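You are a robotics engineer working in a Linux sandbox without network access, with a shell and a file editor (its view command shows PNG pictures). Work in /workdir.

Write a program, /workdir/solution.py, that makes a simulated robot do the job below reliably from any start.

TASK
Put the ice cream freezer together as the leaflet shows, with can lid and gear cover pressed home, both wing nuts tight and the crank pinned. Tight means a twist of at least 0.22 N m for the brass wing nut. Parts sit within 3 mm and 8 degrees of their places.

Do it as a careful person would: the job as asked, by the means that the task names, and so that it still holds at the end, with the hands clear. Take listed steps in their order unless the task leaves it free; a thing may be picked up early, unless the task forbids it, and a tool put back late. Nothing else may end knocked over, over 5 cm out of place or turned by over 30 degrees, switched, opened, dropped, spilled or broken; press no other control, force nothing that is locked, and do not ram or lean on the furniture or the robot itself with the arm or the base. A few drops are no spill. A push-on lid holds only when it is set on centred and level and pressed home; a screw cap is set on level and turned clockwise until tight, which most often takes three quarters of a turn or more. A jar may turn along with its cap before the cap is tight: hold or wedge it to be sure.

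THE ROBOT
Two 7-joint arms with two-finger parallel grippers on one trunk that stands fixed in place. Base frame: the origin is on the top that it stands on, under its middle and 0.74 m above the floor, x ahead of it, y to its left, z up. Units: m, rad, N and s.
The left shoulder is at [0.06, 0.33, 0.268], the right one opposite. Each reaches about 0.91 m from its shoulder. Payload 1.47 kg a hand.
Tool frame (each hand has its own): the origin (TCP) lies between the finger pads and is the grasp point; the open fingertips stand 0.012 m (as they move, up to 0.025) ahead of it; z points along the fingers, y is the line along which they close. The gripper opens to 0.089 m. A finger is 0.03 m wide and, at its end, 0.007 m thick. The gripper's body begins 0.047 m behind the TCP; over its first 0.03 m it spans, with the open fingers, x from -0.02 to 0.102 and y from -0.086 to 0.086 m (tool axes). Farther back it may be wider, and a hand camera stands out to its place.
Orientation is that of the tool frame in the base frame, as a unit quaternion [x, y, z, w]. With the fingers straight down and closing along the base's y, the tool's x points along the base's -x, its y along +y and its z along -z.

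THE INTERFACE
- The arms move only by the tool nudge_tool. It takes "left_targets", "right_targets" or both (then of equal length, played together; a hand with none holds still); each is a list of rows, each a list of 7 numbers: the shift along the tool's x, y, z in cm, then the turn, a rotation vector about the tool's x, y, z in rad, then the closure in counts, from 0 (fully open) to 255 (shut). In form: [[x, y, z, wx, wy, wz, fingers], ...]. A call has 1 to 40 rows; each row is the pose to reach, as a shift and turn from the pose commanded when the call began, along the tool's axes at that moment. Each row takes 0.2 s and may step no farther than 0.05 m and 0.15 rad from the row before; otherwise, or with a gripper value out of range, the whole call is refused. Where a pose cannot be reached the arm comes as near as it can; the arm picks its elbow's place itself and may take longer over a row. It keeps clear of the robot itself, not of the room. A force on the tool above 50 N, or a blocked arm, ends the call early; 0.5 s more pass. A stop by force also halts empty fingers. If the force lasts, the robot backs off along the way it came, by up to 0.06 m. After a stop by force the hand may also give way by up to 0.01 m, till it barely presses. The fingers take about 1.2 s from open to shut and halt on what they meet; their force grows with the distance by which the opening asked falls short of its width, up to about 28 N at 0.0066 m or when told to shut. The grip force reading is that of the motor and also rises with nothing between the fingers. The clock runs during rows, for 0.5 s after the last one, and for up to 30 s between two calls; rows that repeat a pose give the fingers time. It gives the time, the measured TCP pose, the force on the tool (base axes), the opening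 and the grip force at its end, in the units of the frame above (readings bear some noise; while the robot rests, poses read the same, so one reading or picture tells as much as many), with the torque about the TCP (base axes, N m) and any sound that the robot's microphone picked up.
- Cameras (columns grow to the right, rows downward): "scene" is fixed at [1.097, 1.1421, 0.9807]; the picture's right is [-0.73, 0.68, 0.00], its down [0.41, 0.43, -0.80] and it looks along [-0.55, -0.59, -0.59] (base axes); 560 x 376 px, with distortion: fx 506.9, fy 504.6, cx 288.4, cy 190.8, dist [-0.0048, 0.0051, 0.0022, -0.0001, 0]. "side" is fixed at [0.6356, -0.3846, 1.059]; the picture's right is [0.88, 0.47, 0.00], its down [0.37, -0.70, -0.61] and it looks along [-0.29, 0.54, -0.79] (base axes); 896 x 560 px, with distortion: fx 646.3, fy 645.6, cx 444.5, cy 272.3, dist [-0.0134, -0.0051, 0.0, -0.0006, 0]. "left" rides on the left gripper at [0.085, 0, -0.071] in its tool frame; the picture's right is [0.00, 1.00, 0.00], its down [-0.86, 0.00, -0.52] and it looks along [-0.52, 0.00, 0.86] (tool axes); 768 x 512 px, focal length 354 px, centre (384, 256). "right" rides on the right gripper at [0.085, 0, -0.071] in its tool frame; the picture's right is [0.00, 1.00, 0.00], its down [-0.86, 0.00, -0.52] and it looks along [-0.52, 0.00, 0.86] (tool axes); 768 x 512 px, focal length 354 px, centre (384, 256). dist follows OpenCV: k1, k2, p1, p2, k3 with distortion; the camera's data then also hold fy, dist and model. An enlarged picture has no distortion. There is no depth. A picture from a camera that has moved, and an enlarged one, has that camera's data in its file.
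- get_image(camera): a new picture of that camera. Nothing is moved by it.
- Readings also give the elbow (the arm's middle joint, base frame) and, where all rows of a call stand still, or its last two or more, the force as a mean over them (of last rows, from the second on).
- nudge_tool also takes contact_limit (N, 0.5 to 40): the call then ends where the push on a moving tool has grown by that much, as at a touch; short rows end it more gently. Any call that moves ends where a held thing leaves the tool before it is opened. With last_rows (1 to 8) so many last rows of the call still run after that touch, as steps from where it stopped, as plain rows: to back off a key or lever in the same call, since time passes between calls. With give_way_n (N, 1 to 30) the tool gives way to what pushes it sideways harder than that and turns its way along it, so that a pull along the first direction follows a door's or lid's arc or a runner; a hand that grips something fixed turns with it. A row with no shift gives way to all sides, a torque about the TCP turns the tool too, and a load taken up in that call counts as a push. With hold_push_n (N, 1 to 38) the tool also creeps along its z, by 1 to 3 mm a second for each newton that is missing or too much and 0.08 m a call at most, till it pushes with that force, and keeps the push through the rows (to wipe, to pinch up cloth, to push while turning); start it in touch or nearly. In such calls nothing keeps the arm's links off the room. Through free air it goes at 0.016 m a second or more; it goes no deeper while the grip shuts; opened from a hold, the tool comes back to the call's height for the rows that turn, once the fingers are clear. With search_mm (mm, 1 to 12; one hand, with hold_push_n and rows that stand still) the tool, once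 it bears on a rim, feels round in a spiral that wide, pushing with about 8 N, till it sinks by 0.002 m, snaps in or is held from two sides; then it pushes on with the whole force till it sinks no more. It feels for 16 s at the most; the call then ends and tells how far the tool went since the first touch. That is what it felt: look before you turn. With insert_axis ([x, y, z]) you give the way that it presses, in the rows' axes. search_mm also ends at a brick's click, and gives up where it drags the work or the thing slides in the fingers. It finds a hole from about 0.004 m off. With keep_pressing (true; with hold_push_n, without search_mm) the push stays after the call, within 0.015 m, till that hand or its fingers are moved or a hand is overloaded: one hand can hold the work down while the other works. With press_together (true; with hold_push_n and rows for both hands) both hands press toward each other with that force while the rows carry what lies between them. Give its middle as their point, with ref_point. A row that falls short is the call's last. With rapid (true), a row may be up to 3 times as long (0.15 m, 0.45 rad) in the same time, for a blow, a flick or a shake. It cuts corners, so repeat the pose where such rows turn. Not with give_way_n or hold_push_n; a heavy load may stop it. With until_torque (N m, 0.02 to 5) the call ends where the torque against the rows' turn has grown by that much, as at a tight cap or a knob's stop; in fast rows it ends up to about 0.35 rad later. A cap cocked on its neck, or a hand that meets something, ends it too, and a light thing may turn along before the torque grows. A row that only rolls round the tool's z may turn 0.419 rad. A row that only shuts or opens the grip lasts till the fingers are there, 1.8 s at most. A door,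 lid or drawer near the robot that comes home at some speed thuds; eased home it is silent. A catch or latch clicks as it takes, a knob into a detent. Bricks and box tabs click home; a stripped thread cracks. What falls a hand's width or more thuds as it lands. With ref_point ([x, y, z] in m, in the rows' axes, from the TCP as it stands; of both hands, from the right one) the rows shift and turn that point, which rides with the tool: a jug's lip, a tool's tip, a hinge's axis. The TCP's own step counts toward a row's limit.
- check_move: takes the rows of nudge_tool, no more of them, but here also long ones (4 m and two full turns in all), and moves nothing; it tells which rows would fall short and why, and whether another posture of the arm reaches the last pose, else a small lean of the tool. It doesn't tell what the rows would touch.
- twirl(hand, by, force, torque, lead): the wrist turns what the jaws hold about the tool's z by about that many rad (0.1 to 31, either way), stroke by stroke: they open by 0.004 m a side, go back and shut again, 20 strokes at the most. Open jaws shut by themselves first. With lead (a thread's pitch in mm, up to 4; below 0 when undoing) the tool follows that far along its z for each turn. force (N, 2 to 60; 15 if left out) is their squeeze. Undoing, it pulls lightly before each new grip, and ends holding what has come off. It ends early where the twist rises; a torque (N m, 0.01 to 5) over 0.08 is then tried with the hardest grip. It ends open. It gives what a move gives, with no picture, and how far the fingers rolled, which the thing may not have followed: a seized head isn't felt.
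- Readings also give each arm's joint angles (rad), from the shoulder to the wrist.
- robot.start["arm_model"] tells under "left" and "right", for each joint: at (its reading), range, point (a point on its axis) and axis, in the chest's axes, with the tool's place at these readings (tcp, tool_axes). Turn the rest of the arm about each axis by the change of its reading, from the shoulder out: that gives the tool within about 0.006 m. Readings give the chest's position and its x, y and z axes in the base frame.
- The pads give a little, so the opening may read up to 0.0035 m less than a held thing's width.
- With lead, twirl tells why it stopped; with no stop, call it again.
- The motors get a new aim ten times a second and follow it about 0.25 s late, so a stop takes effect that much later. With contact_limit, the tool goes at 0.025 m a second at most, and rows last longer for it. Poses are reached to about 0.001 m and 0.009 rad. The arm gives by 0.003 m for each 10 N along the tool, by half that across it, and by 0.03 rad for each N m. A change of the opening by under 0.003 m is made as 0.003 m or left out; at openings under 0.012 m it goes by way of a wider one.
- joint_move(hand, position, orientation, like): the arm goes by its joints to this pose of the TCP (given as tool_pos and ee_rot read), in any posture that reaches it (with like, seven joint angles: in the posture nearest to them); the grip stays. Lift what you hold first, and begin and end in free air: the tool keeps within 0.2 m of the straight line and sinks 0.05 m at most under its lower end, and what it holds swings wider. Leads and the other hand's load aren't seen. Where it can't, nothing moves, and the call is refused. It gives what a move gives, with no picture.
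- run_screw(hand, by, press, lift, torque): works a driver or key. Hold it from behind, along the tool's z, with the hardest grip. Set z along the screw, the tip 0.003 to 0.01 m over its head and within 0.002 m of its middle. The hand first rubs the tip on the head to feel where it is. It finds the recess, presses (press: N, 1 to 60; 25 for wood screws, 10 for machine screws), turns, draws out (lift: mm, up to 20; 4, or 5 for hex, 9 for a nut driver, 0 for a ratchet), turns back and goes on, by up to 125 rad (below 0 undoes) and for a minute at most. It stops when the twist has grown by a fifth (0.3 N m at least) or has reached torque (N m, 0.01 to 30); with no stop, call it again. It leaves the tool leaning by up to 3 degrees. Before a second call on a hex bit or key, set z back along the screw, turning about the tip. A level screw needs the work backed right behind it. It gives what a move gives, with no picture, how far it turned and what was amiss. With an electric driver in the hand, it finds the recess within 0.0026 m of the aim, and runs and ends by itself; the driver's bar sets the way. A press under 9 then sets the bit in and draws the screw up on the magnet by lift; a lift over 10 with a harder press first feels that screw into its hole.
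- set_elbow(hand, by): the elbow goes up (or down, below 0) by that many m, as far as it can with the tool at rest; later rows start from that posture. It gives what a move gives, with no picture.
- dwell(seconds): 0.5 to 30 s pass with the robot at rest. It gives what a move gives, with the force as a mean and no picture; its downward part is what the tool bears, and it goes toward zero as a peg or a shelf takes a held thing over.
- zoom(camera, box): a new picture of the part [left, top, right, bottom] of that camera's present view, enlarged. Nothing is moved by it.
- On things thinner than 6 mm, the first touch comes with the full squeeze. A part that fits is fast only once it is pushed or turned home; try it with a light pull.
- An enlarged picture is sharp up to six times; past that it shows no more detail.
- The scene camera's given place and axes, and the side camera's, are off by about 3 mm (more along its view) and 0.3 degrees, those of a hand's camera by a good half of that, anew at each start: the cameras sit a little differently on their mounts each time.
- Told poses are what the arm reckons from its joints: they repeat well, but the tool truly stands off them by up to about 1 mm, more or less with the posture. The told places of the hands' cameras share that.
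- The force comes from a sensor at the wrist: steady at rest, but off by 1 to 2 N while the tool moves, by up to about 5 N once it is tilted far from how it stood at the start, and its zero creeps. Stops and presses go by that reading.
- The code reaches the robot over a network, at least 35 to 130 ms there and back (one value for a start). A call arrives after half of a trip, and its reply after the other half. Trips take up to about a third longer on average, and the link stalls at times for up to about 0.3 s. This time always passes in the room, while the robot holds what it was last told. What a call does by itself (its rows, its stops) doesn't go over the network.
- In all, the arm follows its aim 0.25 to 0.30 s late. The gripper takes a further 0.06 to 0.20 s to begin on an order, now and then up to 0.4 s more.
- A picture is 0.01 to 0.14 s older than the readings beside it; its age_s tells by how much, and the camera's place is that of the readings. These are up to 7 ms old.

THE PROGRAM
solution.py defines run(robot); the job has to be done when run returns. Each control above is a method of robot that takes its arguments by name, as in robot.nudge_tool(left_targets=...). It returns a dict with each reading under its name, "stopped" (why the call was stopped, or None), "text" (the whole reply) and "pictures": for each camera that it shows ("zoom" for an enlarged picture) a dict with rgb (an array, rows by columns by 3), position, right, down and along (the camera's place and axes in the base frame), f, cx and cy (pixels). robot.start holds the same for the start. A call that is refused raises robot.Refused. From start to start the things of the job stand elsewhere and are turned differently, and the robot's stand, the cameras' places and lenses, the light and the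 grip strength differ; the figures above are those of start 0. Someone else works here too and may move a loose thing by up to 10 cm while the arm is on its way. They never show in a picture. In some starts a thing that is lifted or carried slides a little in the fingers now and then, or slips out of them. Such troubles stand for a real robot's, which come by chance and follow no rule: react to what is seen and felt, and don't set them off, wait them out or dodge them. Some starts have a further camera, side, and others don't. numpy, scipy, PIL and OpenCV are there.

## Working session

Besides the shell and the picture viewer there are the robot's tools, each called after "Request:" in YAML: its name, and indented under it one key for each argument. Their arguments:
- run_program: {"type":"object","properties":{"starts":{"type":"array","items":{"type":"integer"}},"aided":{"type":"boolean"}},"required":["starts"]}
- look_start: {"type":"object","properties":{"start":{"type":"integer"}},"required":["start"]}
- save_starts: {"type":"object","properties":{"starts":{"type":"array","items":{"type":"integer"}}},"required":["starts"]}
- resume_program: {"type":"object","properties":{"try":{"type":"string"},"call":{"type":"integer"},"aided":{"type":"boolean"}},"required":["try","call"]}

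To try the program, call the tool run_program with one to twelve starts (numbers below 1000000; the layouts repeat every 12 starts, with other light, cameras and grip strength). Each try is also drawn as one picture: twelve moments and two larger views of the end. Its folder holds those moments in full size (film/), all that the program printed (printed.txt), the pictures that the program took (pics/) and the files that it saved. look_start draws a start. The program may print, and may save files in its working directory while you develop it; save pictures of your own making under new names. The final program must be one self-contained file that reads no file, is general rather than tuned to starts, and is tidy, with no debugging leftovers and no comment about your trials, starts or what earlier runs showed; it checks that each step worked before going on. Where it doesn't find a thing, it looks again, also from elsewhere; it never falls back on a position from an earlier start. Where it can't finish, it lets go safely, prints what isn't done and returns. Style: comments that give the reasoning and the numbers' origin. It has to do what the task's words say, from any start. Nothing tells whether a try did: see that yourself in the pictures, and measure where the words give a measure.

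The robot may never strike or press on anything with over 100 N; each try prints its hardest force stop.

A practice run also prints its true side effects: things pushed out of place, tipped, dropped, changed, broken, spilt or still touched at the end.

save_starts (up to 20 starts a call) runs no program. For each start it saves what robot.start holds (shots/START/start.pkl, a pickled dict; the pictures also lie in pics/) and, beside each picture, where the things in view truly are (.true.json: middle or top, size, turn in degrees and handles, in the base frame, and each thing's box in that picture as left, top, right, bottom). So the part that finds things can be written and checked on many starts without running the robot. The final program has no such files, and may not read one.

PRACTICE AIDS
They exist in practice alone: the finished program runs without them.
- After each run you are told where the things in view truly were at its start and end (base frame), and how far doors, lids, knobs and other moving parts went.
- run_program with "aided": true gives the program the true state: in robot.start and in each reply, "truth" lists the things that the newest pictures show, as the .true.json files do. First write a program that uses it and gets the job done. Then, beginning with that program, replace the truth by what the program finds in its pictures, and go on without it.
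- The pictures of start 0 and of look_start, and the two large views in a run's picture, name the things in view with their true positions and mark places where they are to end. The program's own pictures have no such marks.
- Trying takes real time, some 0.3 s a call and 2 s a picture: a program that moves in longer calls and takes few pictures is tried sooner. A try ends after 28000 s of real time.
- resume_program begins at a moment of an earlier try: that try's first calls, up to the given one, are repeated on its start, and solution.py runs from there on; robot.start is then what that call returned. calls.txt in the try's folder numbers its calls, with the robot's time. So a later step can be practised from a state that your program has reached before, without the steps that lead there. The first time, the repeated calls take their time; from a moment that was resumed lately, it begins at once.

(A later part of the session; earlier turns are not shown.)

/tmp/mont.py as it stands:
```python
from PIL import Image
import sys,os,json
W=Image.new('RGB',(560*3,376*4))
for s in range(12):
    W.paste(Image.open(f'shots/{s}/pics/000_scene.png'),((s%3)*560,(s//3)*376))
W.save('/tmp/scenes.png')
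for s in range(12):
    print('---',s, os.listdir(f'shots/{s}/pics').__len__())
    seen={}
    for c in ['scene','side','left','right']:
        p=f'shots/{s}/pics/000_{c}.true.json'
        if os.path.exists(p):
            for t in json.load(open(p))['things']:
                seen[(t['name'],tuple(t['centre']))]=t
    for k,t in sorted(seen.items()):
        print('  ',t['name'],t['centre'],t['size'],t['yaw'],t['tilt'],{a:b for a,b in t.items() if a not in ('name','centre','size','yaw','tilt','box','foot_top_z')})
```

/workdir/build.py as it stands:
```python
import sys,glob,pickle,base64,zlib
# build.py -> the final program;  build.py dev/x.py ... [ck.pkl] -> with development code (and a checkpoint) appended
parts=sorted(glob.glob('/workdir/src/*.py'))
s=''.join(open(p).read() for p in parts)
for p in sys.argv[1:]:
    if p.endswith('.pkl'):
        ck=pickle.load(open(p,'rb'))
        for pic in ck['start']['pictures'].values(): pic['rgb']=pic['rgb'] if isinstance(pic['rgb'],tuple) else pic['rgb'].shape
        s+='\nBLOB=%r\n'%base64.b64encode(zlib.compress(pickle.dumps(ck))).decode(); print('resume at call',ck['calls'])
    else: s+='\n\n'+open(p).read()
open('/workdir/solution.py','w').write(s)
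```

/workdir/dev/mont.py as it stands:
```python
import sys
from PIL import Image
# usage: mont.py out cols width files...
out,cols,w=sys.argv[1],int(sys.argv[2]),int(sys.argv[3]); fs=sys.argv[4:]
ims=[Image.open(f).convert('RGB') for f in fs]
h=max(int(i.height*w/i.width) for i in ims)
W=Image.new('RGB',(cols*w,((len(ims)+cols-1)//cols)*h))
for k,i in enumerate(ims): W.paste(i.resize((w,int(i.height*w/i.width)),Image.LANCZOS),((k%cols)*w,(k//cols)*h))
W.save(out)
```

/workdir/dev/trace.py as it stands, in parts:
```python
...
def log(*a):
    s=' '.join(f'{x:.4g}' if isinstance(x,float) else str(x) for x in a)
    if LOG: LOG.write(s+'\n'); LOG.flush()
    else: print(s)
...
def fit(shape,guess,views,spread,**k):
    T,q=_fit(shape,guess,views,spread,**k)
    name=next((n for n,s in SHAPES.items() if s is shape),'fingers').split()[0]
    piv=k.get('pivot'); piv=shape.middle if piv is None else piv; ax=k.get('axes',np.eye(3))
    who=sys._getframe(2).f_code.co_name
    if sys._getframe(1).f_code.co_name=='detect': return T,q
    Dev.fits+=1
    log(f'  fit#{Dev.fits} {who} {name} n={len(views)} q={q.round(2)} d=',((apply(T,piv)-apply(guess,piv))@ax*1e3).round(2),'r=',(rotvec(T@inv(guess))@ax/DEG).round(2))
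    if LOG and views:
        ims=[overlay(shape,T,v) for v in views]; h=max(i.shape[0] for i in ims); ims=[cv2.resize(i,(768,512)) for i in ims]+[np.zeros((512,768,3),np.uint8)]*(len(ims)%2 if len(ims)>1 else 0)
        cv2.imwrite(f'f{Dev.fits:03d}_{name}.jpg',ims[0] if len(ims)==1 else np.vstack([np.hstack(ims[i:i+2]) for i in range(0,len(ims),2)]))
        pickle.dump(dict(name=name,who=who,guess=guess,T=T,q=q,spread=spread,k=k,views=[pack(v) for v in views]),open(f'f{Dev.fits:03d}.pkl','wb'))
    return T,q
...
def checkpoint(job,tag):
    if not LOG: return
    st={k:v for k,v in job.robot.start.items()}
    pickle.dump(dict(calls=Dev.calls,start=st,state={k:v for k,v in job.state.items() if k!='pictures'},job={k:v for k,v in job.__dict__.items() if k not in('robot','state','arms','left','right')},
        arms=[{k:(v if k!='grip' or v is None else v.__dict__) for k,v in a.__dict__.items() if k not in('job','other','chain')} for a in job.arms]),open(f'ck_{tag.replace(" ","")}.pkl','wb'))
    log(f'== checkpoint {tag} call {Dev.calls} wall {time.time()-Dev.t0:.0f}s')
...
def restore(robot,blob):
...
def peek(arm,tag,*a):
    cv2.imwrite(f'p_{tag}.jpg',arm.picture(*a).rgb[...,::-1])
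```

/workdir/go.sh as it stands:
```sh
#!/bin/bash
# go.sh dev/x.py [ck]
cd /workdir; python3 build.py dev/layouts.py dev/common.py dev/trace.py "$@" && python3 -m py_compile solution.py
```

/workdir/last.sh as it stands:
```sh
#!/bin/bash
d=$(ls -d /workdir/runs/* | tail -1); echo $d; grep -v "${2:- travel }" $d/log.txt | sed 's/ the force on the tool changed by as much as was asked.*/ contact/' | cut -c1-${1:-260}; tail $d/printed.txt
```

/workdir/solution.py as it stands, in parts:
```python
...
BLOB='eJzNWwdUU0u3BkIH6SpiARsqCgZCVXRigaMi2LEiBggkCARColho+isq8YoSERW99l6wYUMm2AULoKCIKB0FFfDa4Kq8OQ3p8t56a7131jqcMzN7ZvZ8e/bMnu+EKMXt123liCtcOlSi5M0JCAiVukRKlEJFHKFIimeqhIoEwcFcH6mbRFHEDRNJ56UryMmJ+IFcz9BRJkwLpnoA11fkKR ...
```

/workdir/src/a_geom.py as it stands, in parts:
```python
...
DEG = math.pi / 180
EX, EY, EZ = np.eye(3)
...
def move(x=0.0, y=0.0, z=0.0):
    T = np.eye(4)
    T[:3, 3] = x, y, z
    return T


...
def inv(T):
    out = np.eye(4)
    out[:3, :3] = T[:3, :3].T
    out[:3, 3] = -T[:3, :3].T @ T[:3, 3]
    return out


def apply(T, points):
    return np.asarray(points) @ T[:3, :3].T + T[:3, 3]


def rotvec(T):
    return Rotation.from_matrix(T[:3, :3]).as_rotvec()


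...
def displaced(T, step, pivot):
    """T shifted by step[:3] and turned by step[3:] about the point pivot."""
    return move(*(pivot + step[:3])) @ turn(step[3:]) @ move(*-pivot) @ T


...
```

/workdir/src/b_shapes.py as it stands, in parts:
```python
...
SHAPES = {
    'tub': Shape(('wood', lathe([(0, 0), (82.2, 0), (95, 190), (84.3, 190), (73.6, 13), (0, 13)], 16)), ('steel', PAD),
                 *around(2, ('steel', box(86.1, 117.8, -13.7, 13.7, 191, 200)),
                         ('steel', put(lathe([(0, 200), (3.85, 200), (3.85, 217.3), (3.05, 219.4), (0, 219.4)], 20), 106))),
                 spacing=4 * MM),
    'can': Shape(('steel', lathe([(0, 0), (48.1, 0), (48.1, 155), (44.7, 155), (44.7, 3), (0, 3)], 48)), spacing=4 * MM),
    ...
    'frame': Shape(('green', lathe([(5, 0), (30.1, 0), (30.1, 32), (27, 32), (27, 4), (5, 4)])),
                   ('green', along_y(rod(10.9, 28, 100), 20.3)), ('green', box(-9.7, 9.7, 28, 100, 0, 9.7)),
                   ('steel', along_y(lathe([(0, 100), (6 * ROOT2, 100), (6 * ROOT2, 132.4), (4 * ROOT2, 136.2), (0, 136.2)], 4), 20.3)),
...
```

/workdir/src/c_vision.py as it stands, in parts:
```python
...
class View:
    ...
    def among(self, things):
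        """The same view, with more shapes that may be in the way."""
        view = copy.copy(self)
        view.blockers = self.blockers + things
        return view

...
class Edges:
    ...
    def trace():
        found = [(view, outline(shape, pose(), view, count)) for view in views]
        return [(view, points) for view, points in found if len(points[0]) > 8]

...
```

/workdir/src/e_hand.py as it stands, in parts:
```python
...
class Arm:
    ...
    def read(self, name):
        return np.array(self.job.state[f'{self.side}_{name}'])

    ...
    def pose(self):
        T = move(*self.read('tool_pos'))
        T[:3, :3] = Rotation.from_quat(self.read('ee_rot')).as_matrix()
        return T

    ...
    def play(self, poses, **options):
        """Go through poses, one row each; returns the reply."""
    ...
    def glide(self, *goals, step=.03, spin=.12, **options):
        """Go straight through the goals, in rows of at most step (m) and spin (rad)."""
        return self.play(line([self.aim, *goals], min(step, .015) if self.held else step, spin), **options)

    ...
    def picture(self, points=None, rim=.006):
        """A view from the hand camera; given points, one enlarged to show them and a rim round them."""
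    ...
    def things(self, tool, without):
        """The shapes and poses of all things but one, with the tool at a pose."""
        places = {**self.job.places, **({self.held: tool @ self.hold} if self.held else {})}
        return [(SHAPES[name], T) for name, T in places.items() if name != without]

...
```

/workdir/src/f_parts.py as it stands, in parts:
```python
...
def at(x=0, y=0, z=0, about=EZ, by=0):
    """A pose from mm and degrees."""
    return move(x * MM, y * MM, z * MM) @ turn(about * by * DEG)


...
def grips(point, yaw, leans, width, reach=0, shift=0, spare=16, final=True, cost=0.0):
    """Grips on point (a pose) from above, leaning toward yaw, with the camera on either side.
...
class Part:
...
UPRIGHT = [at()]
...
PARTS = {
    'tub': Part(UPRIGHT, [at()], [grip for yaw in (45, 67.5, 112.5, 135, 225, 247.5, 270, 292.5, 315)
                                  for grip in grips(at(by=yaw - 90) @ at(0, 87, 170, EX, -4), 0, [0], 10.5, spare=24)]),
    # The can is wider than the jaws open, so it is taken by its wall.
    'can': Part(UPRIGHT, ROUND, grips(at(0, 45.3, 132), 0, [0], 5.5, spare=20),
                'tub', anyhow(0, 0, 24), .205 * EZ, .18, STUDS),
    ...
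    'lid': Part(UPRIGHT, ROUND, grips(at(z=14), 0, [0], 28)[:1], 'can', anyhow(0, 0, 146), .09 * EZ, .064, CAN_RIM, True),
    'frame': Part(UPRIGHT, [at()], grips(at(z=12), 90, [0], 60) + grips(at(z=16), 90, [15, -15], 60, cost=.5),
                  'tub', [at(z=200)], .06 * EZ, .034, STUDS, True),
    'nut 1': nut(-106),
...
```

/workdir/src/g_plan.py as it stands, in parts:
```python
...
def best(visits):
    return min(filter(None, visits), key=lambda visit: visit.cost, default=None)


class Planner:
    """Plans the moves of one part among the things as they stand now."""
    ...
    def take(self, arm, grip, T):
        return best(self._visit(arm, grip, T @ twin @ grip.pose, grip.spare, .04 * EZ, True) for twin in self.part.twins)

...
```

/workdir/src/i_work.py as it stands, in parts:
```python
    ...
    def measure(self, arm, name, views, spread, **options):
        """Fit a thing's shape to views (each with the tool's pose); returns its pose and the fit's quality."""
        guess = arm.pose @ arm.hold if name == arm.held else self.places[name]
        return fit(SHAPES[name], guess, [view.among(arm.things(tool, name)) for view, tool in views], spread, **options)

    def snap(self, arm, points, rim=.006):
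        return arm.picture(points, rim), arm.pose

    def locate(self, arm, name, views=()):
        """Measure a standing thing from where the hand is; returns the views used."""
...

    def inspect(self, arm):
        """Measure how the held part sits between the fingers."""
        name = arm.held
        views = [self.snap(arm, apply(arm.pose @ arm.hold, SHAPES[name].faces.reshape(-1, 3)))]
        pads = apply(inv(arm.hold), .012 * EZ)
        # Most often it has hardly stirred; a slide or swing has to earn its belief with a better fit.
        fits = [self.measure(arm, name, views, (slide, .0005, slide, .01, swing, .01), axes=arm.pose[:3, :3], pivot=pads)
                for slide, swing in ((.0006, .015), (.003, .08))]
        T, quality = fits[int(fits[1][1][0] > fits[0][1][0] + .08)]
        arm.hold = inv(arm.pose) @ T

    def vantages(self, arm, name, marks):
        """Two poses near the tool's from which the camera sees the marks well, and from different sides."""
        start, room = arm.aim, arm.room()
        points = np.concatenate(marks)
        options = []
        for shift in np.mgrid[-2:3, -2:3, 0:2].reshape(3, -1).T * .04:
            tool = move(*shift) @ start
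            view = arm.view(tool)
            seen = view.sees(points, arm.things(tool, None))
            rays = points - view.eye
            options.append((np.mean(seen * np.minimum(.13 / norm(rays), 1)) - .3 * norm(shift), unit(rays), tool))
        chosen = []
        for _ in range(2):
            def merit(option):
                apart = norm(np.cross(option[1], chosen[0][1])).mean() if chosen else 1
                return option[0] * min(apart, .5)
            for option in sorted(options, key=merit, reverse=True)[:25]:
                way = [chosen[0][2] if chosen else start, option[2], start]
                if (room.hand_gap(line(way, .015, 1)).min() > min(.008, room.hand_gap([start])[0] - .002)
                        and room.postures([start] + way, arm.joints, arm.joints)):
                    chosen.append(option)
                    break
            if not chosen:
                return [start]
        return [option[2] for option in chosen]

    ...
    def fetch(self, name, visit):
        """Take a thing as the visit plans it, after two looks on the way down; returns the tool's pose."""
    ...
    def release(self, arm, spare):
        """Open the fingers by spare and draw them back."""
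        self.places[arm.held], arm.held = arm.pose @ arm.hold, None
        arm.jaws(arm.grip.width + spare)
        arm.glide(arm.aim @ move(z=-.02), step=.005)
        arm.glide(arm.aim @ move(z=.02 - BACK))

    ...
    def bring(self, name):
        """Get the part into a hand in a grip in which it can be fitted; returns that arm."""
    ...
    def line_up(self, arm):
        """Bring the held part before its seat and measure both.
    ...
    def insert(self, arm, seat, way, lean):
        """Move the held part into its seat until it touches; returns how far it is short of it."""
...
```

View /tmp/m.jpg

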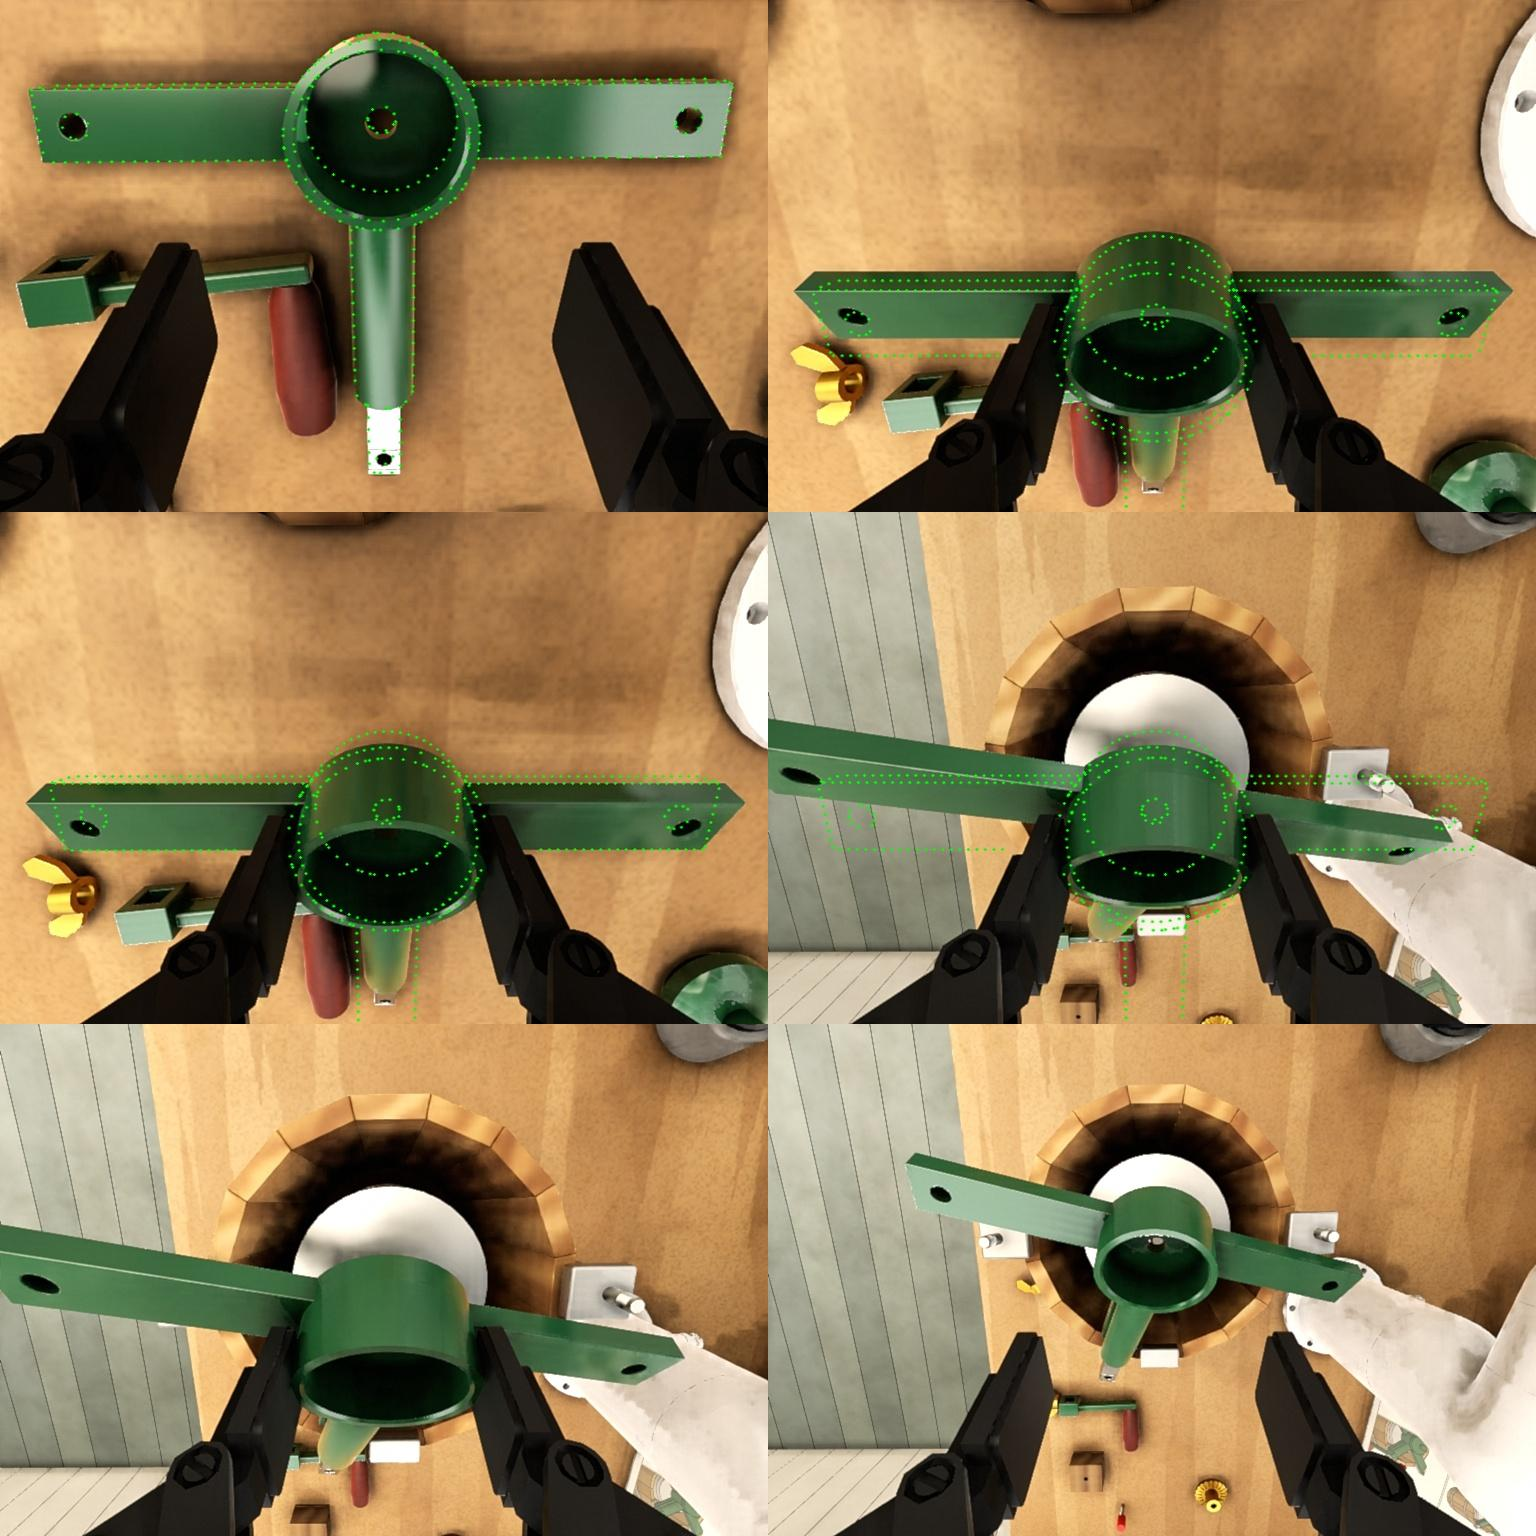

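```bash
cd /workdir; cat > dev/x3.py <<'E'
def run(robot):
    job=restore(robot,BLOB); name='frame'
    G={'housing':grips(at(z=11),90,[0],60),
       'diag':grips(at(z=6),130,[0],60,spare=12)+grips(at(z=6),50,[0],60,spare=12),
       'wall':grips(at(26.5,0,12),90,[0],6.5,spare=14)+grips(at(-26.5,0,12),90,[0],6.5,spare=14),
       'bar':grips(at(47,0,1.5),0,[0],25.8,spare=14)+grips(at(-47,0,1.5),0,[0],25.8,spare=14),
       'tube':grips(at(0,46,12),90,[0],21.8,spare=6)}
    for key,gs in G.items():
        P=Planner(job,name); v=best(P.take(job.left,g,job.places[name]) for g in gs)
        log('GRIP',key,v and (gs.index(v.grip),v.cost))
        if not v: continue
        arm=v.arm
        try: job.fetch(name,v)
        except Trouble as e: log(e); continue
        h0=arm.hold; a0=arm.aim; arm.glide(move(z=.016)@a0,step=.004); arm.play([arm.aim]*10)
        pts=apply(arm.pose@arm.hold,SHAPES[name].faces.reshape(-1,3))
        T,q=job.measure(arm,name,[job.snap(arm,pts)],(.002,.001,.002,.04,.08,.03),axes=arm.pose[:3,:3],pivot=apply(inv(arm.hold),.012*EZ))
        log('tilt',rotvec(T@inv(job.places[name]))/DEG)
        arm.glide(a0,step=.002,contact_limit=12); job.release(arm,v.grip.spare)
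        job.locate(arm,name)
E
./go.sh dev/x3.py runs/015_start10/ck_afterlid.pkl
```

```text
resume at call 169
```

Request:
resume_program:
  try: "015_start10"
  call: 169

```text
start 10: the program ran to its end; ended at 370 s after 76 calls; force stops 0; side effects: none; picture: runs/016_start10/film.png
truly, at the start (base frame, m): ice cream tub middle [0.27, 0.251, 0.11], turned 90.0 degrees; cream can middle [0.153, 0.036, 0.078], turned 16.0 degrees; ice cream dasher middle [0.341, 0.009, 0.032], turned -109.0 degrees; gear frame middle [0.265, 0.463, 0.016], turned 90.0 degrees; bevel gear middle [0.204, 0.619, 0.013], turned -176.0 degrees; freezer crank middle [0.337, 0.496, 0.013], turned 95.0 degrees; crank pin middle [0.335, 0.642, 0.02], turned 142.0 degrees; cream can lid middle [0.19, -0.153, 0.014], turned -92.0 degrees; brass wing nut middle [0.429, 0.464, 0.009], turned 95.0 degrees; brass wing nut middle [0.435, 0.297, 0.009], turned 26.0 degrees; gear cover middle [0.076, 0.532, 0.018], turned 148.0 degrees; leaflet middle [-0.1, 0.588, 0.133], turned 86.0 degrees
truly, at the end (base frame, m): ice cream tub middle [0.289, 0.217, 0.11], turned 90.0 degrees; cream can middle [0.29, 0.215, 0.102], turned 47.0 degrees; ice cream dasher middle [0.291, 0.215, 0.131], turned 45.0 degrees; gear frame middle [0.263, 0.463, 0.016], turned 94.0 degrees; bevel gear middle [0.204, 0.619, 0.013], turned -176.0 degrees; freezer crank middle [0.337, 0.496, 0.013], turned 95.0 degrees; crank pin middle [0.335, 0.642, 0.02], turned 142.0 degrees; cream can lid middle [0.29, 0.215, 0.184], turned -37.0 degrees; brass wing nut middle [0.429, 0.464, 0.009], turned 95.0 degrees; brass wing nut middle [0.435, 0.297, 0.009], turned 26.0 degrees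; gear cover middle [0.076, 0.532, 0.018], turned 148.0 degrees; pin block middle [0.382, 0.57, 0.014], turned 90.0 degrees; leaflet middle [-0.1, 0.588, 0.133], turned 86.0 degrees
```

```bash
cd /workdir; ./last.sh 200 "travel\|release\|fetch\|locate"
```

```text
/workdir/runs/016_start10
GRIP housing (0, np.float64(6.444381421459918))
170 t=269.7 jaws l [288.7 215.1 258.9] F [-0.3  0.   0.1] M [ 0.01 -0.05 -0.01] w=75.5  
177 t=282.2 jaws l [265.1 409.8  32. ] F [ 0.2 -0.3  0.1] M [ 0.01 -0.11 -0.04] w=59.9  
178 t=283.8 run l [265.  409.8  48.1] F [-0.2 -0.1 -3.9] M [-0.08 -0.04 -0.01] w=59.9  
179 t=286.4 run l [265.1 409.9  48.1] F [-0.3 -0.2 -3.8] M [-0.07 -0.05 -0.01] w=59.9  
  fit#3 run frame n=1 q=[0.7] d= [ 0.13 -0.32  0.01] r= [-0.03 -3.58 -0.32]
tilt [-3.822 -0.1    0.337]
181 t=289.0 run l [265.2 409.8  33.1] F [-0.1 -0.5 -2.1] M [ 0.04 -0.06 -0.01] w=59.9 {'contact_limit': 12} 
182 t=290.2 jaws l [265.5 410.   32.7] F [-0.2 -0.1  0.3] M [ 0.02 -0.03 -0.01] w=75.5  
GRIP diag (2, np.float64(4.8053698215200695))
186 t=294.2 jaws l [265.2 410.3 102.2] F [-0.2 -0.3  0. ] M [ 0.04 -0.03  0.  ] w=71.8  
192 t=301.2 jaws l [266.  410.9  31.1] F [-4.4  0.  11.7] M [0.07 0.16 0.06] w=58.8  
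193 t=302.8 run l [265.2 409.9  43.5] F [-0.5 -0.3 -3.6] M [-0.04 -0.08 -0.01] w=58.5  
194 t=305.4 run l [265.  409.8  43.4] F [-0.1 -0.2 -4. ] M [-0.07 -0.02 -0.01] w=58.5  
  fit#7 run frame n=1 q=[0.6] d= [ 1.23 -0.07  1.18] r= [ 0.61 -5.22 -2.82]
tilt [-3.202  4.     2.838]
196 t=308.1 run l [265.6 409.5  32.8] F [ 0.  -0.2 -2.7] M [ 0.06 -0.01  0.01] w=58.5 {'contact_limit': 12} stopped in row 9 (left hand): contact
197 t=309.3 jaws l [265.7 409.6  32.8] F [-0.2 -0.4  0.4] M [ 0.06 -0.03  0.  ] w=72.2  
GRIP wall (0, np.float64(2.70165395263789))
201 t=313.7 jaws l [265.3 409.6 103.3] F [-0.2 -0.1  0.1] M [ 0.02 -0.02  0.  ] w=20.4  
207 t=320.6 jaws l [292.1 410.9  37.9] F [-0.2 -0.1  0.4] M [ 0.   -0.08  0.02] w=8.1  
208 t=322.2 run l [291.8 410.7  53.7] F [-0.4 -0.1 -3.6] M [-0.09 -0.16 -0.01] w=8.1  
209 t=324.8 run l [291.8 410.7  53.5] F [-0.4 -0.1 -3.7] M [-0.09 -0.17 -0.01] w=8.1  
  fit#11 run frame n=1 q=[0.69] d= [-0.03  0.85 -0.07] r= [ 0.07 -1.26 -0.01]
tilt [-1.27   0.152 -0.076]
211 t=327.3 run l [291.9 411.   38. ] F [-0.4  0.  -3.3] M [-0.09 -0.15 -0.01] w=8.1 {'contact_limit': 12} 
212 t=328.6 jaws l [292. 411.  38.] F [-0.5 -0.1  0.2] M [ 0.02 -0.08 -0.02] w=20.7  
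GRIP bar (0, np.float64(1.9917488325985855))
216 t=332.5 jaws l [291.9 409.1 107.5] F [0.  0.1 0.2] M [-0.01 -0.01 -0.01] w=40.0  
222 t=340.1 jaws l [313.4 412.7  26.7] F [-0.8 -0.1  0.1] M [ 0.2  -0.04  0.01] w=25.9  
223 t=341.7 run l [314.  412.5  43.8] F [-0.5 -0.1 -3.9] M [-0.07 -0.27 -0.01] w=25.9  
224 t=344.3 run l [314.  412.5  43.7] F [-0.4 -0.1 -3.9] M [-0.06 -0.25 -0.01] w=25.9  
  fit#15 run frame n=1 q=[0.57] d= [-0.44 -0.17  0.27] r= [-0.64 -0.41 -0.16]
tilt [-0.436  0.488  0.155]
226 t=346.9 run l [314.1 412.1  27.2] F [-0.2  0.  -3.8] M [-0.08 -0.23 -0.03] w=25.9 {'contact_limit': 12} 
227 t=348.1 jaws l [313.9 412.8  27.4] F [-0.3 -0.1  0.4] M [ 0.01 -0.04 -0.02] w=39.6  
GRIP tube (0, np.float64(3.0676680595831893))
231 t=351.7 jaws l [313.4 412.2  97. ] F [-0.4 -0.1  0.1] M [ 0.03 -0.05 -0.01] w=27.8  
237 t=359.1 jaws l [264.4 455.8  38.5] F [-0.7 -0.5  0.5] M [ 0.02 -0.06 -0.06] w=21.5  
238 t=360.8 run l [263.9 455.8  54.4] F [-0.5 -0.2 -3.9] M [ 0.12 -0.07 -0.01] w=21.5  
239 t=363.4 run l [263.6 455.8  54.1] F [-0.3 -0.1 -3.8] M [ 0.1  -0.05 -0.01] w=21.5  
  fit#19 run frame n=1 q=[0.68] d= [0.18 0.46 0.35] r= [ 0.13 -0.39  0.21]
tilt [-0.402  0.106 -0.211]
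241 t=366.0 run l [263.6 455.5  38.4] F [-0.5 -0.3 -3.7] M [ 0.11 -0.09 -0.01] w=21.5 {'contact_limit': 12} 
242 t=367.6 jaws l [263.5 455.4  38.4] F [-0.2 -0.1  0.1] M [ 0.01 -0.03  0.  ] w=27.4  
```

```bash
cd /workdir; python3 - <<'E'
p='src/f_parts.py'; s=open(p).read()
s=s.replace("""    'frame': Part(UPRIGHT, [at()], grips(at(z=12), 90, [0], 60) + grips(at(z=16), 90, [15, -15], 60, cost=.5),
""","""    # The frame weighs 4 N, with its middle 23 mm toward the tube. It would swing in a grip on the round housing.
    'frame': Part(UPRIGHT, [at()], grips(at(0, 46, 11), 90, [0], 21.6, spare=8) + grips(at(0, 48, 13), 90, [20], 21.6, spare=8, cost=.3)
                  + [grip for x in (-47, 47) for grip in grips(at(x, 0, 1.5), 0, [0], 25.8, spare=12, cost=3)],
""")
open(p,'w').write(s)
p='src/i_work.py'; s=open(p).read()
old=s[s.index("    def inspect(self"):s.index("    def vantages(")]
new='''    def inspect(self, arm):
        """Measure how the held part sits between the fingers; returns whether it could be made out."""
        name, tool = arm.held, arm.pose
        view = arm.picture(apply(tool @ arm.hold, SHAPES[name].faces.reshape(-1, 3))).among(arm.things(tool, name))
        pads, rated = .01 * EZ, []
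        # Most often it has hardly stirred; a slide or a swing has to earn belief by a better fit.
        for swung, slide, swing, doubt in [(0, .0006, .015, 0), (0, .003, .08, .08)] + [
                (swung, .004, .08, .15) for swung in (.18, -.18, .36, -.36, .54, -.54)]:
            if swung and max(rated)[0] > .45:
                break
            guess = displaced(arm.hold, np.r_[0, 0, 0, swung * EY], pads)
            T, quality = fit(SHAPES[name], tool @ guess, [view], (slide, .0005, slide, .01, swing, .01),
                             axes=tool[:3, :3], pivot=apply(inv(guess), pads))
            rated.append((quality[0] - doubt, len(rated), T))
        if max(rated)[0] > .25:
            arm.hold = inv(tool) @ max(rated)[2]
        return max(rated)[0] > .25

'''
s=s.replace(old,new)
open(p,'w').write(s)
p='dev/trace.py'; s=open(p).read()
s=s.replace("    who=sys._getframe(2).f_code.co_name\n","    who=sys._getframe(2 if sys._getframe(1).f_code.co_name=='measure' else 1).f_code.co_name\n")
open(p,'w').write(s)
E
cat > dev/x3.py <<'E'
def run(robot):
    job=restore(robot,BLOB)
    for name in('frame','nut 1'):
        arm=job.bring(name); checkpoint(job,name+'held'); part=PARTS[name]
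        seat,way,lean=job.line_up(arm); log('lean',lean*1e3)
        left=job.insert(arm,seat,way,lean); log('LEFT',name,left*1e3); peek(arm,name+'1')
        if name=='nut 1':
            checkpoint(job,'nuton'); return
        job.release(arm,.01); peek(arm,name+'2'); job.locate(arm,name)
        log(name,'in tub',(inv(job.places['tub'])@job.places[name])[:3,3]*1e3)
        checkpoint(job,'after'+name)
E
./go.sh dev/x3.py runs/015_start10/ck_afterlid.pkl
```

```text
resume at call 169
```

Request:
resume_program:
  try: "015_start10"
  call: 169

```text
start 10: the program crashed; ended at 312 s after 33 calls; force stops 0; side effects: none; picture: runs/017_start10/film.png
truly, at the start (base frame, m): ice cream tub middle [0.27, 0.251, 0.11], turned 90.0 degrees; cream can middle [0.153, 0.036, 0.078], turned 16.0 degrees; ice cream dasher middle [0.341, 0.009, 0.032], turned -109.0 degrees; gear frame middle [0.265, 0.463, 0.016], turned 90.0 degrees; bevel gear middle [0.204, 0.619, 0.013], turned -176.0 degrees; freezer crank middle [0.337, 0.496, 0.013], turned 95.0 degrees; crank pin middle [0.335, 0.642, 0.02], turned 142.0 degrees; cream can lid middle [0.19, -0.153, 0.014], turned -92.0 degrees; brass wing nut middle [0.429, 0.464, 0.009], turned 95.0 degrees; brass wing nut middle [0.435, 0.297, 0.009], turned 26.0 degrees; gear cover middle [0.076, 0.532, 0.018], turned 148.0 degrees; leaflet middle [-0.1, 0.588, 0.133], turned 86.0 degrees
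truly, at the end (base frame, m): ice cream tub middle [0.29, 0.217, 0.11], turned 89.0 degrees; cream can middle [0.29, 0.216, 0.102], turned 46.0 degrees; ice cream dasher middle [0.29, 0.216, 0.131], turned 44.0 degrees; gear frame middle [0.296, 0.304, 0.216], turned 94.0 degrees; bevel gear middle [0.204, 0.619, 0.013], turned -176.0 degrees; freezer crank middle [0.337, 0.496, 0.013], turned 95.0 degrees; crank pin middle [0.335, 0.642, 0.02], turned 142.0 degrees; cream can lid middle [0.29, 0.216, 0.184], turned -38.0 degrees; brass wing nut middle [0.429, 0.464, 0.009], turned 95.0 degrees; brass wing nut middle [0.435, 0.297, 0.009], turned 26.0 degrees; gear cover middle [0.076, 0.532, 0.018], turned 148.0 degrees; pin block middle [0.382, 0.57, 0.014], turned 90.0 degrees
Traceback (most recent call last):
  File "solution.py", line 1798, in run
    job.release(arm,.01); peek(arm,name+'2'); job.locate(arm,name)
                                              ~~~~~~~~~~^^^^^^^^^^
  File "solution.py", line 1511, in locate
    raise Lost(name)
<run_path>.Lost: the frame is not where it was
```

```bash
cd /workdir; ./last.sh 200
```

```text
/workdir/runs/017_start10
170 t=269.6 jaws l [288.7 215.1 258.8] F [-0.5 -0.3 -0.2] M [ 0.04 -0.1  -0.01] w=29.6  
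  fit#1 locate frame n=1 q=[0.61] d= [ 0.49 -1.63  0.52] r= [-0.12 -0.03  0.47]
175 t=275.7 fetch l [265.2 478.   69.6] F [-0.9  0.7 -0.1] M [-0.08 -0.13  0.06] w=29.6  
  fit#2 locate frame n=2 q=[0.62 0.61] d= [-0.07  0.05  0.3 ] r= [ 0.08 -0.01 -0.08]
177 t=278.4 fetch l [265.1 465.9  37.1] F [-1.   0.6 -0.2] M [-0.09 -0.14  0.03] w=29.6 {'contact_limit': 6} 
178 t=279.6 jaws l [265.1 465.9  37.1] F [-1.   0.5  0.2] M [-0.07 -0.08  0.09] w=24.1  
179 t=281.2 lift l [264.9 466.7  77.6] F [-1.1  0.5 -3.1] M [-0.1  -0.17  0.06] w=24.1  
  fit#3 inspect frame n=1 q=[0.09] d= [-0.14  0.04 -0.07] r= [ 0.   -0.16 -0.06]
  fit#4 inspect frame n=1 q=[0.44] d= [-0.19  0.    7.76] r= [  0.   -20.31   0.02]
  fit#5 inspect frame n=1 q=[0.22] d= [-8.68 -0.12  6.29] r= [ -0.26 -15.18   0.44]
  fit#6 inspect frame n=1 q=[0.54] d= [-0.26  0.02  8.72] r= [ -0.06 -10.7    0.01]
  fit#7 inspect frame n=1 q=[0.13] d= [-10.58   0.05   0.93] r= [  0.05 -17.03  -0.14]
  fit#8 inspect frame n=1 q=[0.67] d= [ 3.68 -0.15  8.39] r= [ 0.13 -5.54  0.11]
== checkpoint frameheld call 180 wall 18s
184 t=296.8 sight l [329.9 245.4 297.3] F [-1.7  1.5 -4.7] M [-0.08 -0.19  0.19] w=21.8  
188 t=299.4 sight l [329.9 365.5 297.8] F [-1.6  1.2 -5. ] M [-0.07 -0.19  0.16] w=21.8  
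192 t=301.4 sight l [289.8 286.  298. ] F [-1.   2.3 -4.4] M [-0.08 -0.18  0.18] w=21.8  
  fit#9 sight tub n=6 q=[0.61 0.68 0.   0.41 0.4  0.47] d= [-0.3  -0.65 -0.12] r= [-0.05  0.08  0.03]
  fit#10 line_up dasher n=6 q=[0.   0.   0.13 0.   0.   0.54] d= [-0.07  0.14 -0.03] r= [-0.44 -0.13 -0.  ]
lean [0.372 1.337 0.   ]
193 t=303.3 insert l [290.2 286.6 284.6] F [-0.9  3.1 -2.1] M [-0.1  -0.03  0.24] w=21.8  
  fit#11 inspect frame n=1 q=[0.08] d= [-0.08  0.08  0.01] r= [-0.15 -0.11  0.17]
  fit#12 inspect frame n=1 q=[0.11] d= [-5.3   0.11  1.24] r= [ -0.   -18.26  -0.01]
  fit#13 inspect frame n=1 q=[0.1] d= [-2.28 -0.01  2.99] r= [ 0.25 -7.14 -0.26]
  fit#14 inspect frame n=1 q=[0.21] d= [-0.92 -0.12 11.52] r= [  0.09 -15.18  -0.11]
  fit#15 inspect frame n=1 q=[0.09] d= [-2.93 -0.05  5.04] r= [ 0.13 -8.16 -0.13]
  fit#16 inspect frame n=1 q=[0.25] d= [ 2.21 -0.12  8.16] r= [ 0.35 -7.53 -0.17]
  fit#17 inspect frame n=1 q=[0.11] d= [-4.35 -0.08  6.2 ] r= [ -0.06 -14.75  -0.19]
  fit#18 inspect frame n=1 q=[0.22] d= [ 4.59 -0.24  6.58] r= [ 0.18  0.6  -0.11]
195 t=305.6 insert l [290.  288.2 278.2] F [-2.8  4.7  2.6] M [-0.26 -0.35  0.39] w=21.8  
196 t=307.9 insert l [290.7 289.6 272. ] F [-1.   2.2 -3.1] M [-0.09 -0.23  0.23] w=21.8 {'contact_limit': 5} stopped in row 9 (left hand): contact
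LEFT frame 35.11
198 t=309.2 jaws l [290.7 289.5 272.2] F [-1.5  1.3 -0.8] M [-0.21 -0.17  0.16] w=31.4  
199 t=310.8 release l [290.2 303.8 285.9] F [-1.5  1.3 -0.6] M [-0.17 -0.18  0.16] w=31.4  
200 t=311.8 release l [289.1 340.4 320. ] F [-1.4  1.3 -0.7] M [-0.23 -0.17  0.15] w=31.4  
  fit#19 locate frame n=1 q=[0.12] d= [-0.58  1.94 -0.05] r= [ 0.07 -0.   -1.45]
  File "<frozen runpy>", line 203, in _run_module_as_main
  File "<frozen runpy>", line 88, in _run_code
  File "solution.py", line 1798, in run
    job.release(arm,.01); peek(arm,name+'2'); job.locate(arm,name)
                                              ~~~~~~~~~~^^^^^^^^^^
  File "solution.py", line 1511, in locate
    raise Lost(name)
<run_path>.Lost: the frame is not where it was
```

```bash
cd /workdir/runs/017_start10; python3 ../../dev/mont.py /tmp/m.jpg 2 640 f002_frame.jpg f003_frame.jpg f008_frame.jpg f011_frame.jpg; grep travel log.txt | cut -c1-150
```

```text
171 t=271.4 travel l [289.  215.2 319.1] F [-0.3 -0.2  0.1] M [ 0.04 -0.05  0.  ] w=29.6  
172 t=273.4 travel l [264.3 492.2 161.2] F [-0.8  0.6 -0.4] M [-0.11 -0.13  0.04] w=29.6  
173 t=274.5 travel l [264.8 491.5 101.7] F [-1.2  0.5 -0.5] M [-0.07 -0.18  0.07] w=29.6  
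181 t=290.5 travel l [289.2 285.  537.7] F [-1.4  1.5 -4.8] M [-0.08 -0.17  0.15] w=23.3  
182 t=291.3 travel l [289.5 285.2 537.3] F [-1.5  1.3 -4.8] M [-0.08 -0.17  0.16] w=23.3  
183 t=295.2 travel l [289.5 285.3 298.5] F [-1.  -0.2 -2.3] M [-0.29 -0.18  0.18] w=23.3  
```

View /tmp/m.jpg

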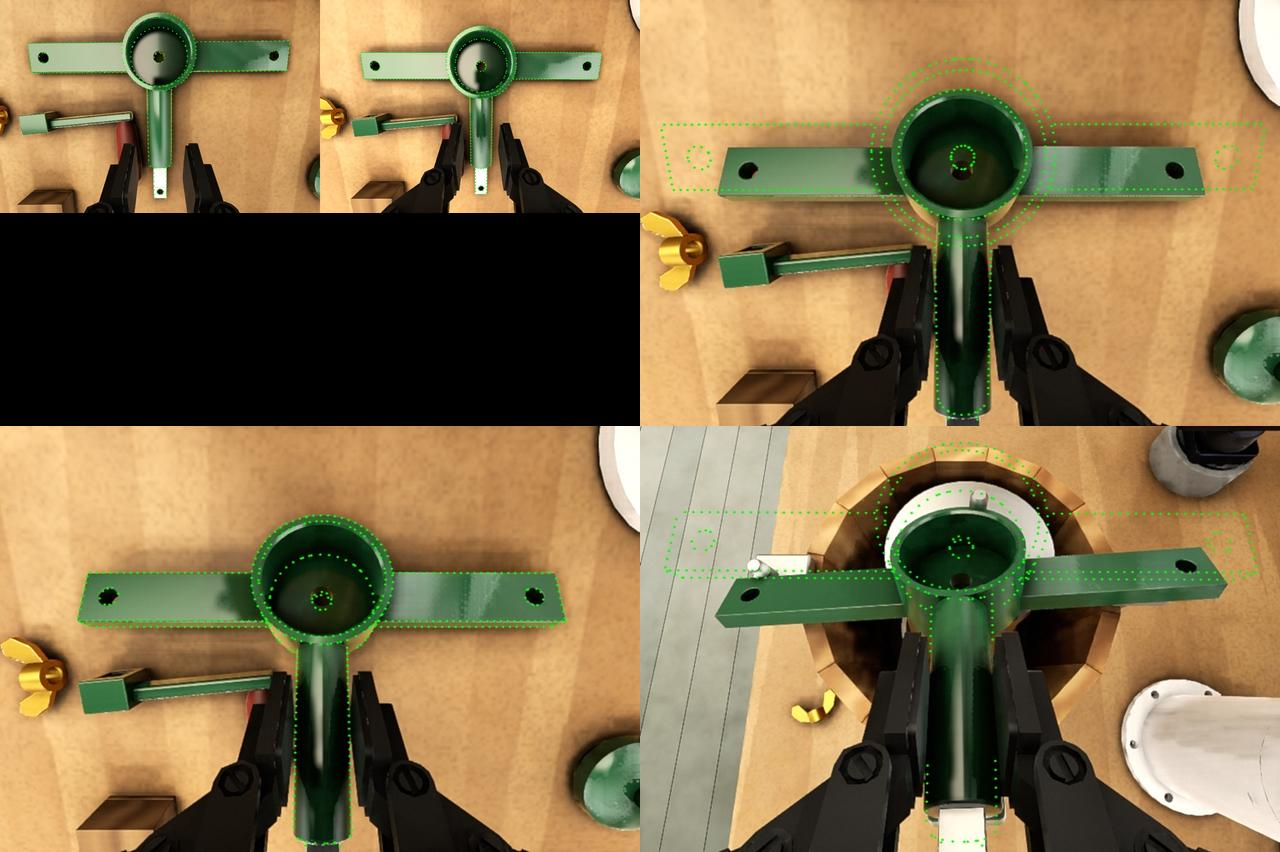

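```bash
cd /workdir; sed -i "s/box(-9.7, 9.7, 28, 100, 0, 9.7)/box(-12, 12, 27.5, 100, 0, 9.7)/" src/b_shapes.py; sed -i "s/grips(at(0, 46, 11), 90, \[0\], 21.6, spare=8) + grips(at(0, 48, 13), 90, \[20\], 21.6, spare=8, cost=.3)/grips(at(0, 46, 12.5), 90, [0], 21.6, spare=8)\n                  + grips(at(0, 46, 17.5), 90, [20], 21.6, spare=8, cost=2)/" src/f_parts.py; ./go.sh dev/x3.py runs/015_start10/ck_afterlid.pkl
```

```text
resume at call 169
```

Request:
resume_program:
  try: "015_start10"
  call: 169

```text
start 10: the program crashed; ended at 366 s after 56 calls; force stops 0; side effects: none; picture: runs/018_start10/film.png
truly, at the start (base frame, m): ice cream tub middle [0.27, 0.251, 0.11], turned 90.0 degrees; cream can middle [0.153, 0.036, 0.078], turned 16.0 degrees; ice cream dasher middle [0.341, 0.009, 0.032], turned -109.0 degrees; gear frame middle [0.265, 0.463, 0.016], turned 90.0 degrees; bevel gear middle [0.204, 0.619, 0.013], turned -176.0 degrees; freezer crank middle [0.337, 0.496, 0.013], turned 95.0 degrees; crank pin middle [0.335, 0.642, 0.02], turned 142.0 degrees; cream can lid middle [0.19, -0.153, 0.014], turned -92.0 degrees; brass wing nut middle [0.429, 0.464, 0.009], turned 95.0 degrees; brass wing nut middle [0.435, 0.297, 0.009], turned 26.0 degrees; gear cover middle [0.076, 0.532, 0.018], turned 148.0 degrees; leaflet middle [-0.1, 0.588, 0.133], turned 86.0 degrees
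truly, at the end (base frame, m): ice cream tub middle [0.289, 0.217, 0.11], turned 90.0 degrees; cream can middle [0.29, 0.215, 0.102], turned 47.0 degrees; ice cream dasher middle [0.291, 0.215, 0.131], turned 45.0 degrees; gear frame middle [0.29, 0.269, 0.216], turned 90.0 degrees; bevel gear middle [0.204, 0.619, 0.013], turned -176.0 degrees; freezer crank middle [0.337, 0.496, 0.013], turned 95.0 degrees; crank pin middle [0.335, 0.642, 0.02], turned 142.0 degrees; cream can lid middle [0.29, 0.215, 0.184], turned -37.0 degrees; brass wing nut middle [0.275, -0.061, 0.013], turned -77.0 degrees; brass wing nut middle [0.435, 0.297, 0.009], turned 26.0 degrees; gear cover middle [0.076, 0.532, 0.018], turned 148.0 degrees
Traceback (most recent call last):
  File "solution.py", line 1794, in run
    arm=job.bring(name); checkpoint(job,name+'held'); part=PARTS[name]
  File "solution.py", line 1644, in bring
    self.lay(take.arm, stop)
    ~~~~~~~~^^^^^^^^^^^^^^^^
  File "solution.py", line 1622, in lay
    arm.travel(visit.posture)
    ~~~~~~~~~~^^^^^^^^^^^^^^^
  File "solution.py", line 984, in travel
    if all((self._carry if self.held else self._swing)(a, b) for a, b in zip(way, way[1:])):
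       ~~~^^^^^^^^^^^^^^^^^^^^^^^^^^^^^^^^^^^^^^^^^^^^^^^^^^^^^^^^^^^^^^^^^^^^^^^^^^^^^^^^^
  File "solution.py", line 984, in <genexpr>
    if all((self._carry if self.held else self._swing)(a, b) for a, b in zip(way, way[1:])):
           ~~~~~~~~~~~~~~~~~~~~~~~~~~~~~~~~~~~~~~~~~~~^^^^^^
  File "solution.py", line 1016, in _carry
    if self.play(rows)['stopped']:
       ~~~~~~~~~^^^^^^
  File "solution.py", line 967, in play
    self._check_load()
    ~~~~~~~~~~~~~~~~^^
  File "solution.py", line 955, in _check_load
    raise Lost(name)
<run_path>.Lost: the nut 1 is not where it was
```

```bash
cd /workdir; ./last.sh 200
```

```text
/workdir/runs/018_start10
170 t=269.9 jaws l [288.7 215.1 258.8] F [-0.3 -0.3 -0.2] M [ 0.04 -0.06 -0.01] w=29.6  
  fit#1 locate frame n=1 q=[0.74] d= [ 0.41 -1.96  0.69] r= [-0.32  0.04  0.38]
175 t=275.6 fetch l [264.8 455.4  72.8] F [-0.5  0.   0.2] M [ 0.01 -0.07  0.01] w=29.6  
  fit#2 locate frame n=2 q=[0.74 0.6 ] d= [ 0.05 -0.    0.13] r= [ 0.03 -0.09 -0.03]
177 t=278.3 fetch l [264.8 455.7  38.2] F [-0.5 -0.4  0.2] M [ 0.07 -0.09 -0.01] w=29.6 {'contact_limit': 6} 
178 t=279.5 jaws l [264.8 455.7  38.3] F [-0.5 -0.4  0.6] M [-0.05 -0.09 -0.07] w=21.5  
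179 t=281.1 lift l [264.8 456.   78.2] F [-0.3 -0.4 -4.1] M [ 0.15 -0.05  0.  ] w=21.5  
  fit#3 inspect frame n=1 q=[0.65] d= [-0.13  0.2  -0.12] r= [-0.01 -0.18 -0.04]
  fit#4 inspect frame n=1 q=[0.64] d= [-0.13  0.16 -0.12] r= [ 0.11 -0.17 -0.  ]
== checkpoint frameheld call 180 wall 17s
189 t=299.9 sight l [289.6 303.  298.4] F [-0.2 -0.4 -3.4] M [ 0.12 -0.03  0.  ] w=21.8  
193 t=302.5 sight l [249.6 182.8 298.2] F [-0.2  0.1 -3.7] M [ 0.09 -0.03  0.  ] w=21.8  
197 t=304.5 sight l [289.6 262.5 297.9] F [-0.3 -0.1 -3.8] M [ 0.12 -0.04  0.  ] w=21.8  
  fit#5 sight tub n=6 q=[0.58 0.43 0.   0.54 0.51 0.92] d= [ 0.02 -1.09 -0.14] r= [ 0.05 -0.07  0.12]
  fit#6 line_up dasher n=6 q=[0.   0.   0.39 0.   0.   0.21] d= [ 0.14 -0.08 -0.01] r= [ 0.17  0.31 -0.01]
lean [ 1.799 -0.657  0.   ]
198 t=306.3 insert l [291.8 261.  283.7] F [-0.4  0.  -3.6] M [ 0.09 -0.06  0.01] w=21.8  
  fit#7 inspect frame n=1 q=[0.31] d= [ 0.3  -0.2   0.18] r= [ 0.13 -0.58 -0.19]
  fit#8 inspect frame n=1 q=[0.67] d= [0.5  0.07 1.67] r= [ 0.33 -2.97 -0.08]
200 t=307.8 insert l [291.3 261.8 277.7] F [-0.4  0.  -3.8] M [ 0.09 -0.07  0.  ] w=21.8  
201 t=315.5 insert l [289.9 262.9 240.3] F [-0.1 -0.1 -1.9] M [0.01 0.1  0.02] w=21.8 {'contact_limit': 5} stopped in row 36 (left hand): contact
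LEFT frame 1.093
203 t=316.8 jaws l [290.  262.8 240.3] F [-0.6  0.   0.3] M [ 0.02 -0.08 -0.01] w=31.1  
204 t=318.2 release l [289.2 263.6 260.3] F [-0.3 -0.1  0. ] M [ 0.02 -0.05 -0.01] w=31.1  
205 t=319.2 release l [290.  266.9 309.9] F [-0.3  0.1 -0.1] M [ 0.   -0.05  0.  ] w=31.1  
  fit#9 locate frame n=1 q=[0.6] d= [ 0.05 -0.15 -0.18] r= [-0.06  0.11  0.13]
frame in tub [  0.301  -0.186 200.972]
== checkpoint afterframe call 207 wall 70s
208 t=323.8 jaws l [290.  266.8 309.6] F [-0.4  0.1  0.1] M [ 0.   -0.06  0.01] w=59.2  
  fit#10 locate nut n=1 q=[0.82] d= [ 0.35 -1.8  -0.51] r= [ 0.03 -0.13  7.02]
212 t=331.2 fetch l [475.4 467.7  41.6] F [-0.5  0.   1.1] M [ 0.02 -0.17 -0.01] w=59.2  
  fit#11 locate nut n=2 q=[0.75 0.6 ] d= [ 0.4  -0.06  0.54] r= [0.09 0.18 0.11]
214 t=333.9 fetch l [445.6 465.   25.9] F [-0.8  0.   0.8] M [ 0.01 -0.15 -0.01] w=59.2 {'contact_limit': 6} 
215 t=335.6 jaws l [445.8 464.7  26. ] F [-0.4 -0.1  1.1] M [ 0.01 -0.13 -0.02] w=48.1  
216 t=337.1 lift l [445.6 465.5  65.3] F [-0.6  0.1  0.7] M [ 0.   -0.16  0.02] w=48.1  
  fit#12 inspect nut n=1 q=[0.73] d= [ 0.24 -0.74 -0.23] r= [-0.25  0.25  0.52]
  fit#13 inspect nut n=1 q=[0.72] d= [ 0.41 -0.76 -0.42] r= [-0.27  0.33  0.49]
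           ~~~~~~~~~~~~~~~~~~~~~~~~~~~~~~~~~~~~~~~~~~~^^^^^^
  File "solution.py", line 1016, in _carry
    if self.play(rows)['stopped']:
       ~~~~~~~~~^^^^^^
  File "solution.py", line 967, in play
    self._check_load()
    ~~~~~~~~~~~~~~~~^^
  File "solution.py", line 955, in _check_load
    raise Lost(name)
<run_path>.Lost: the nut 1 is not where it was
```

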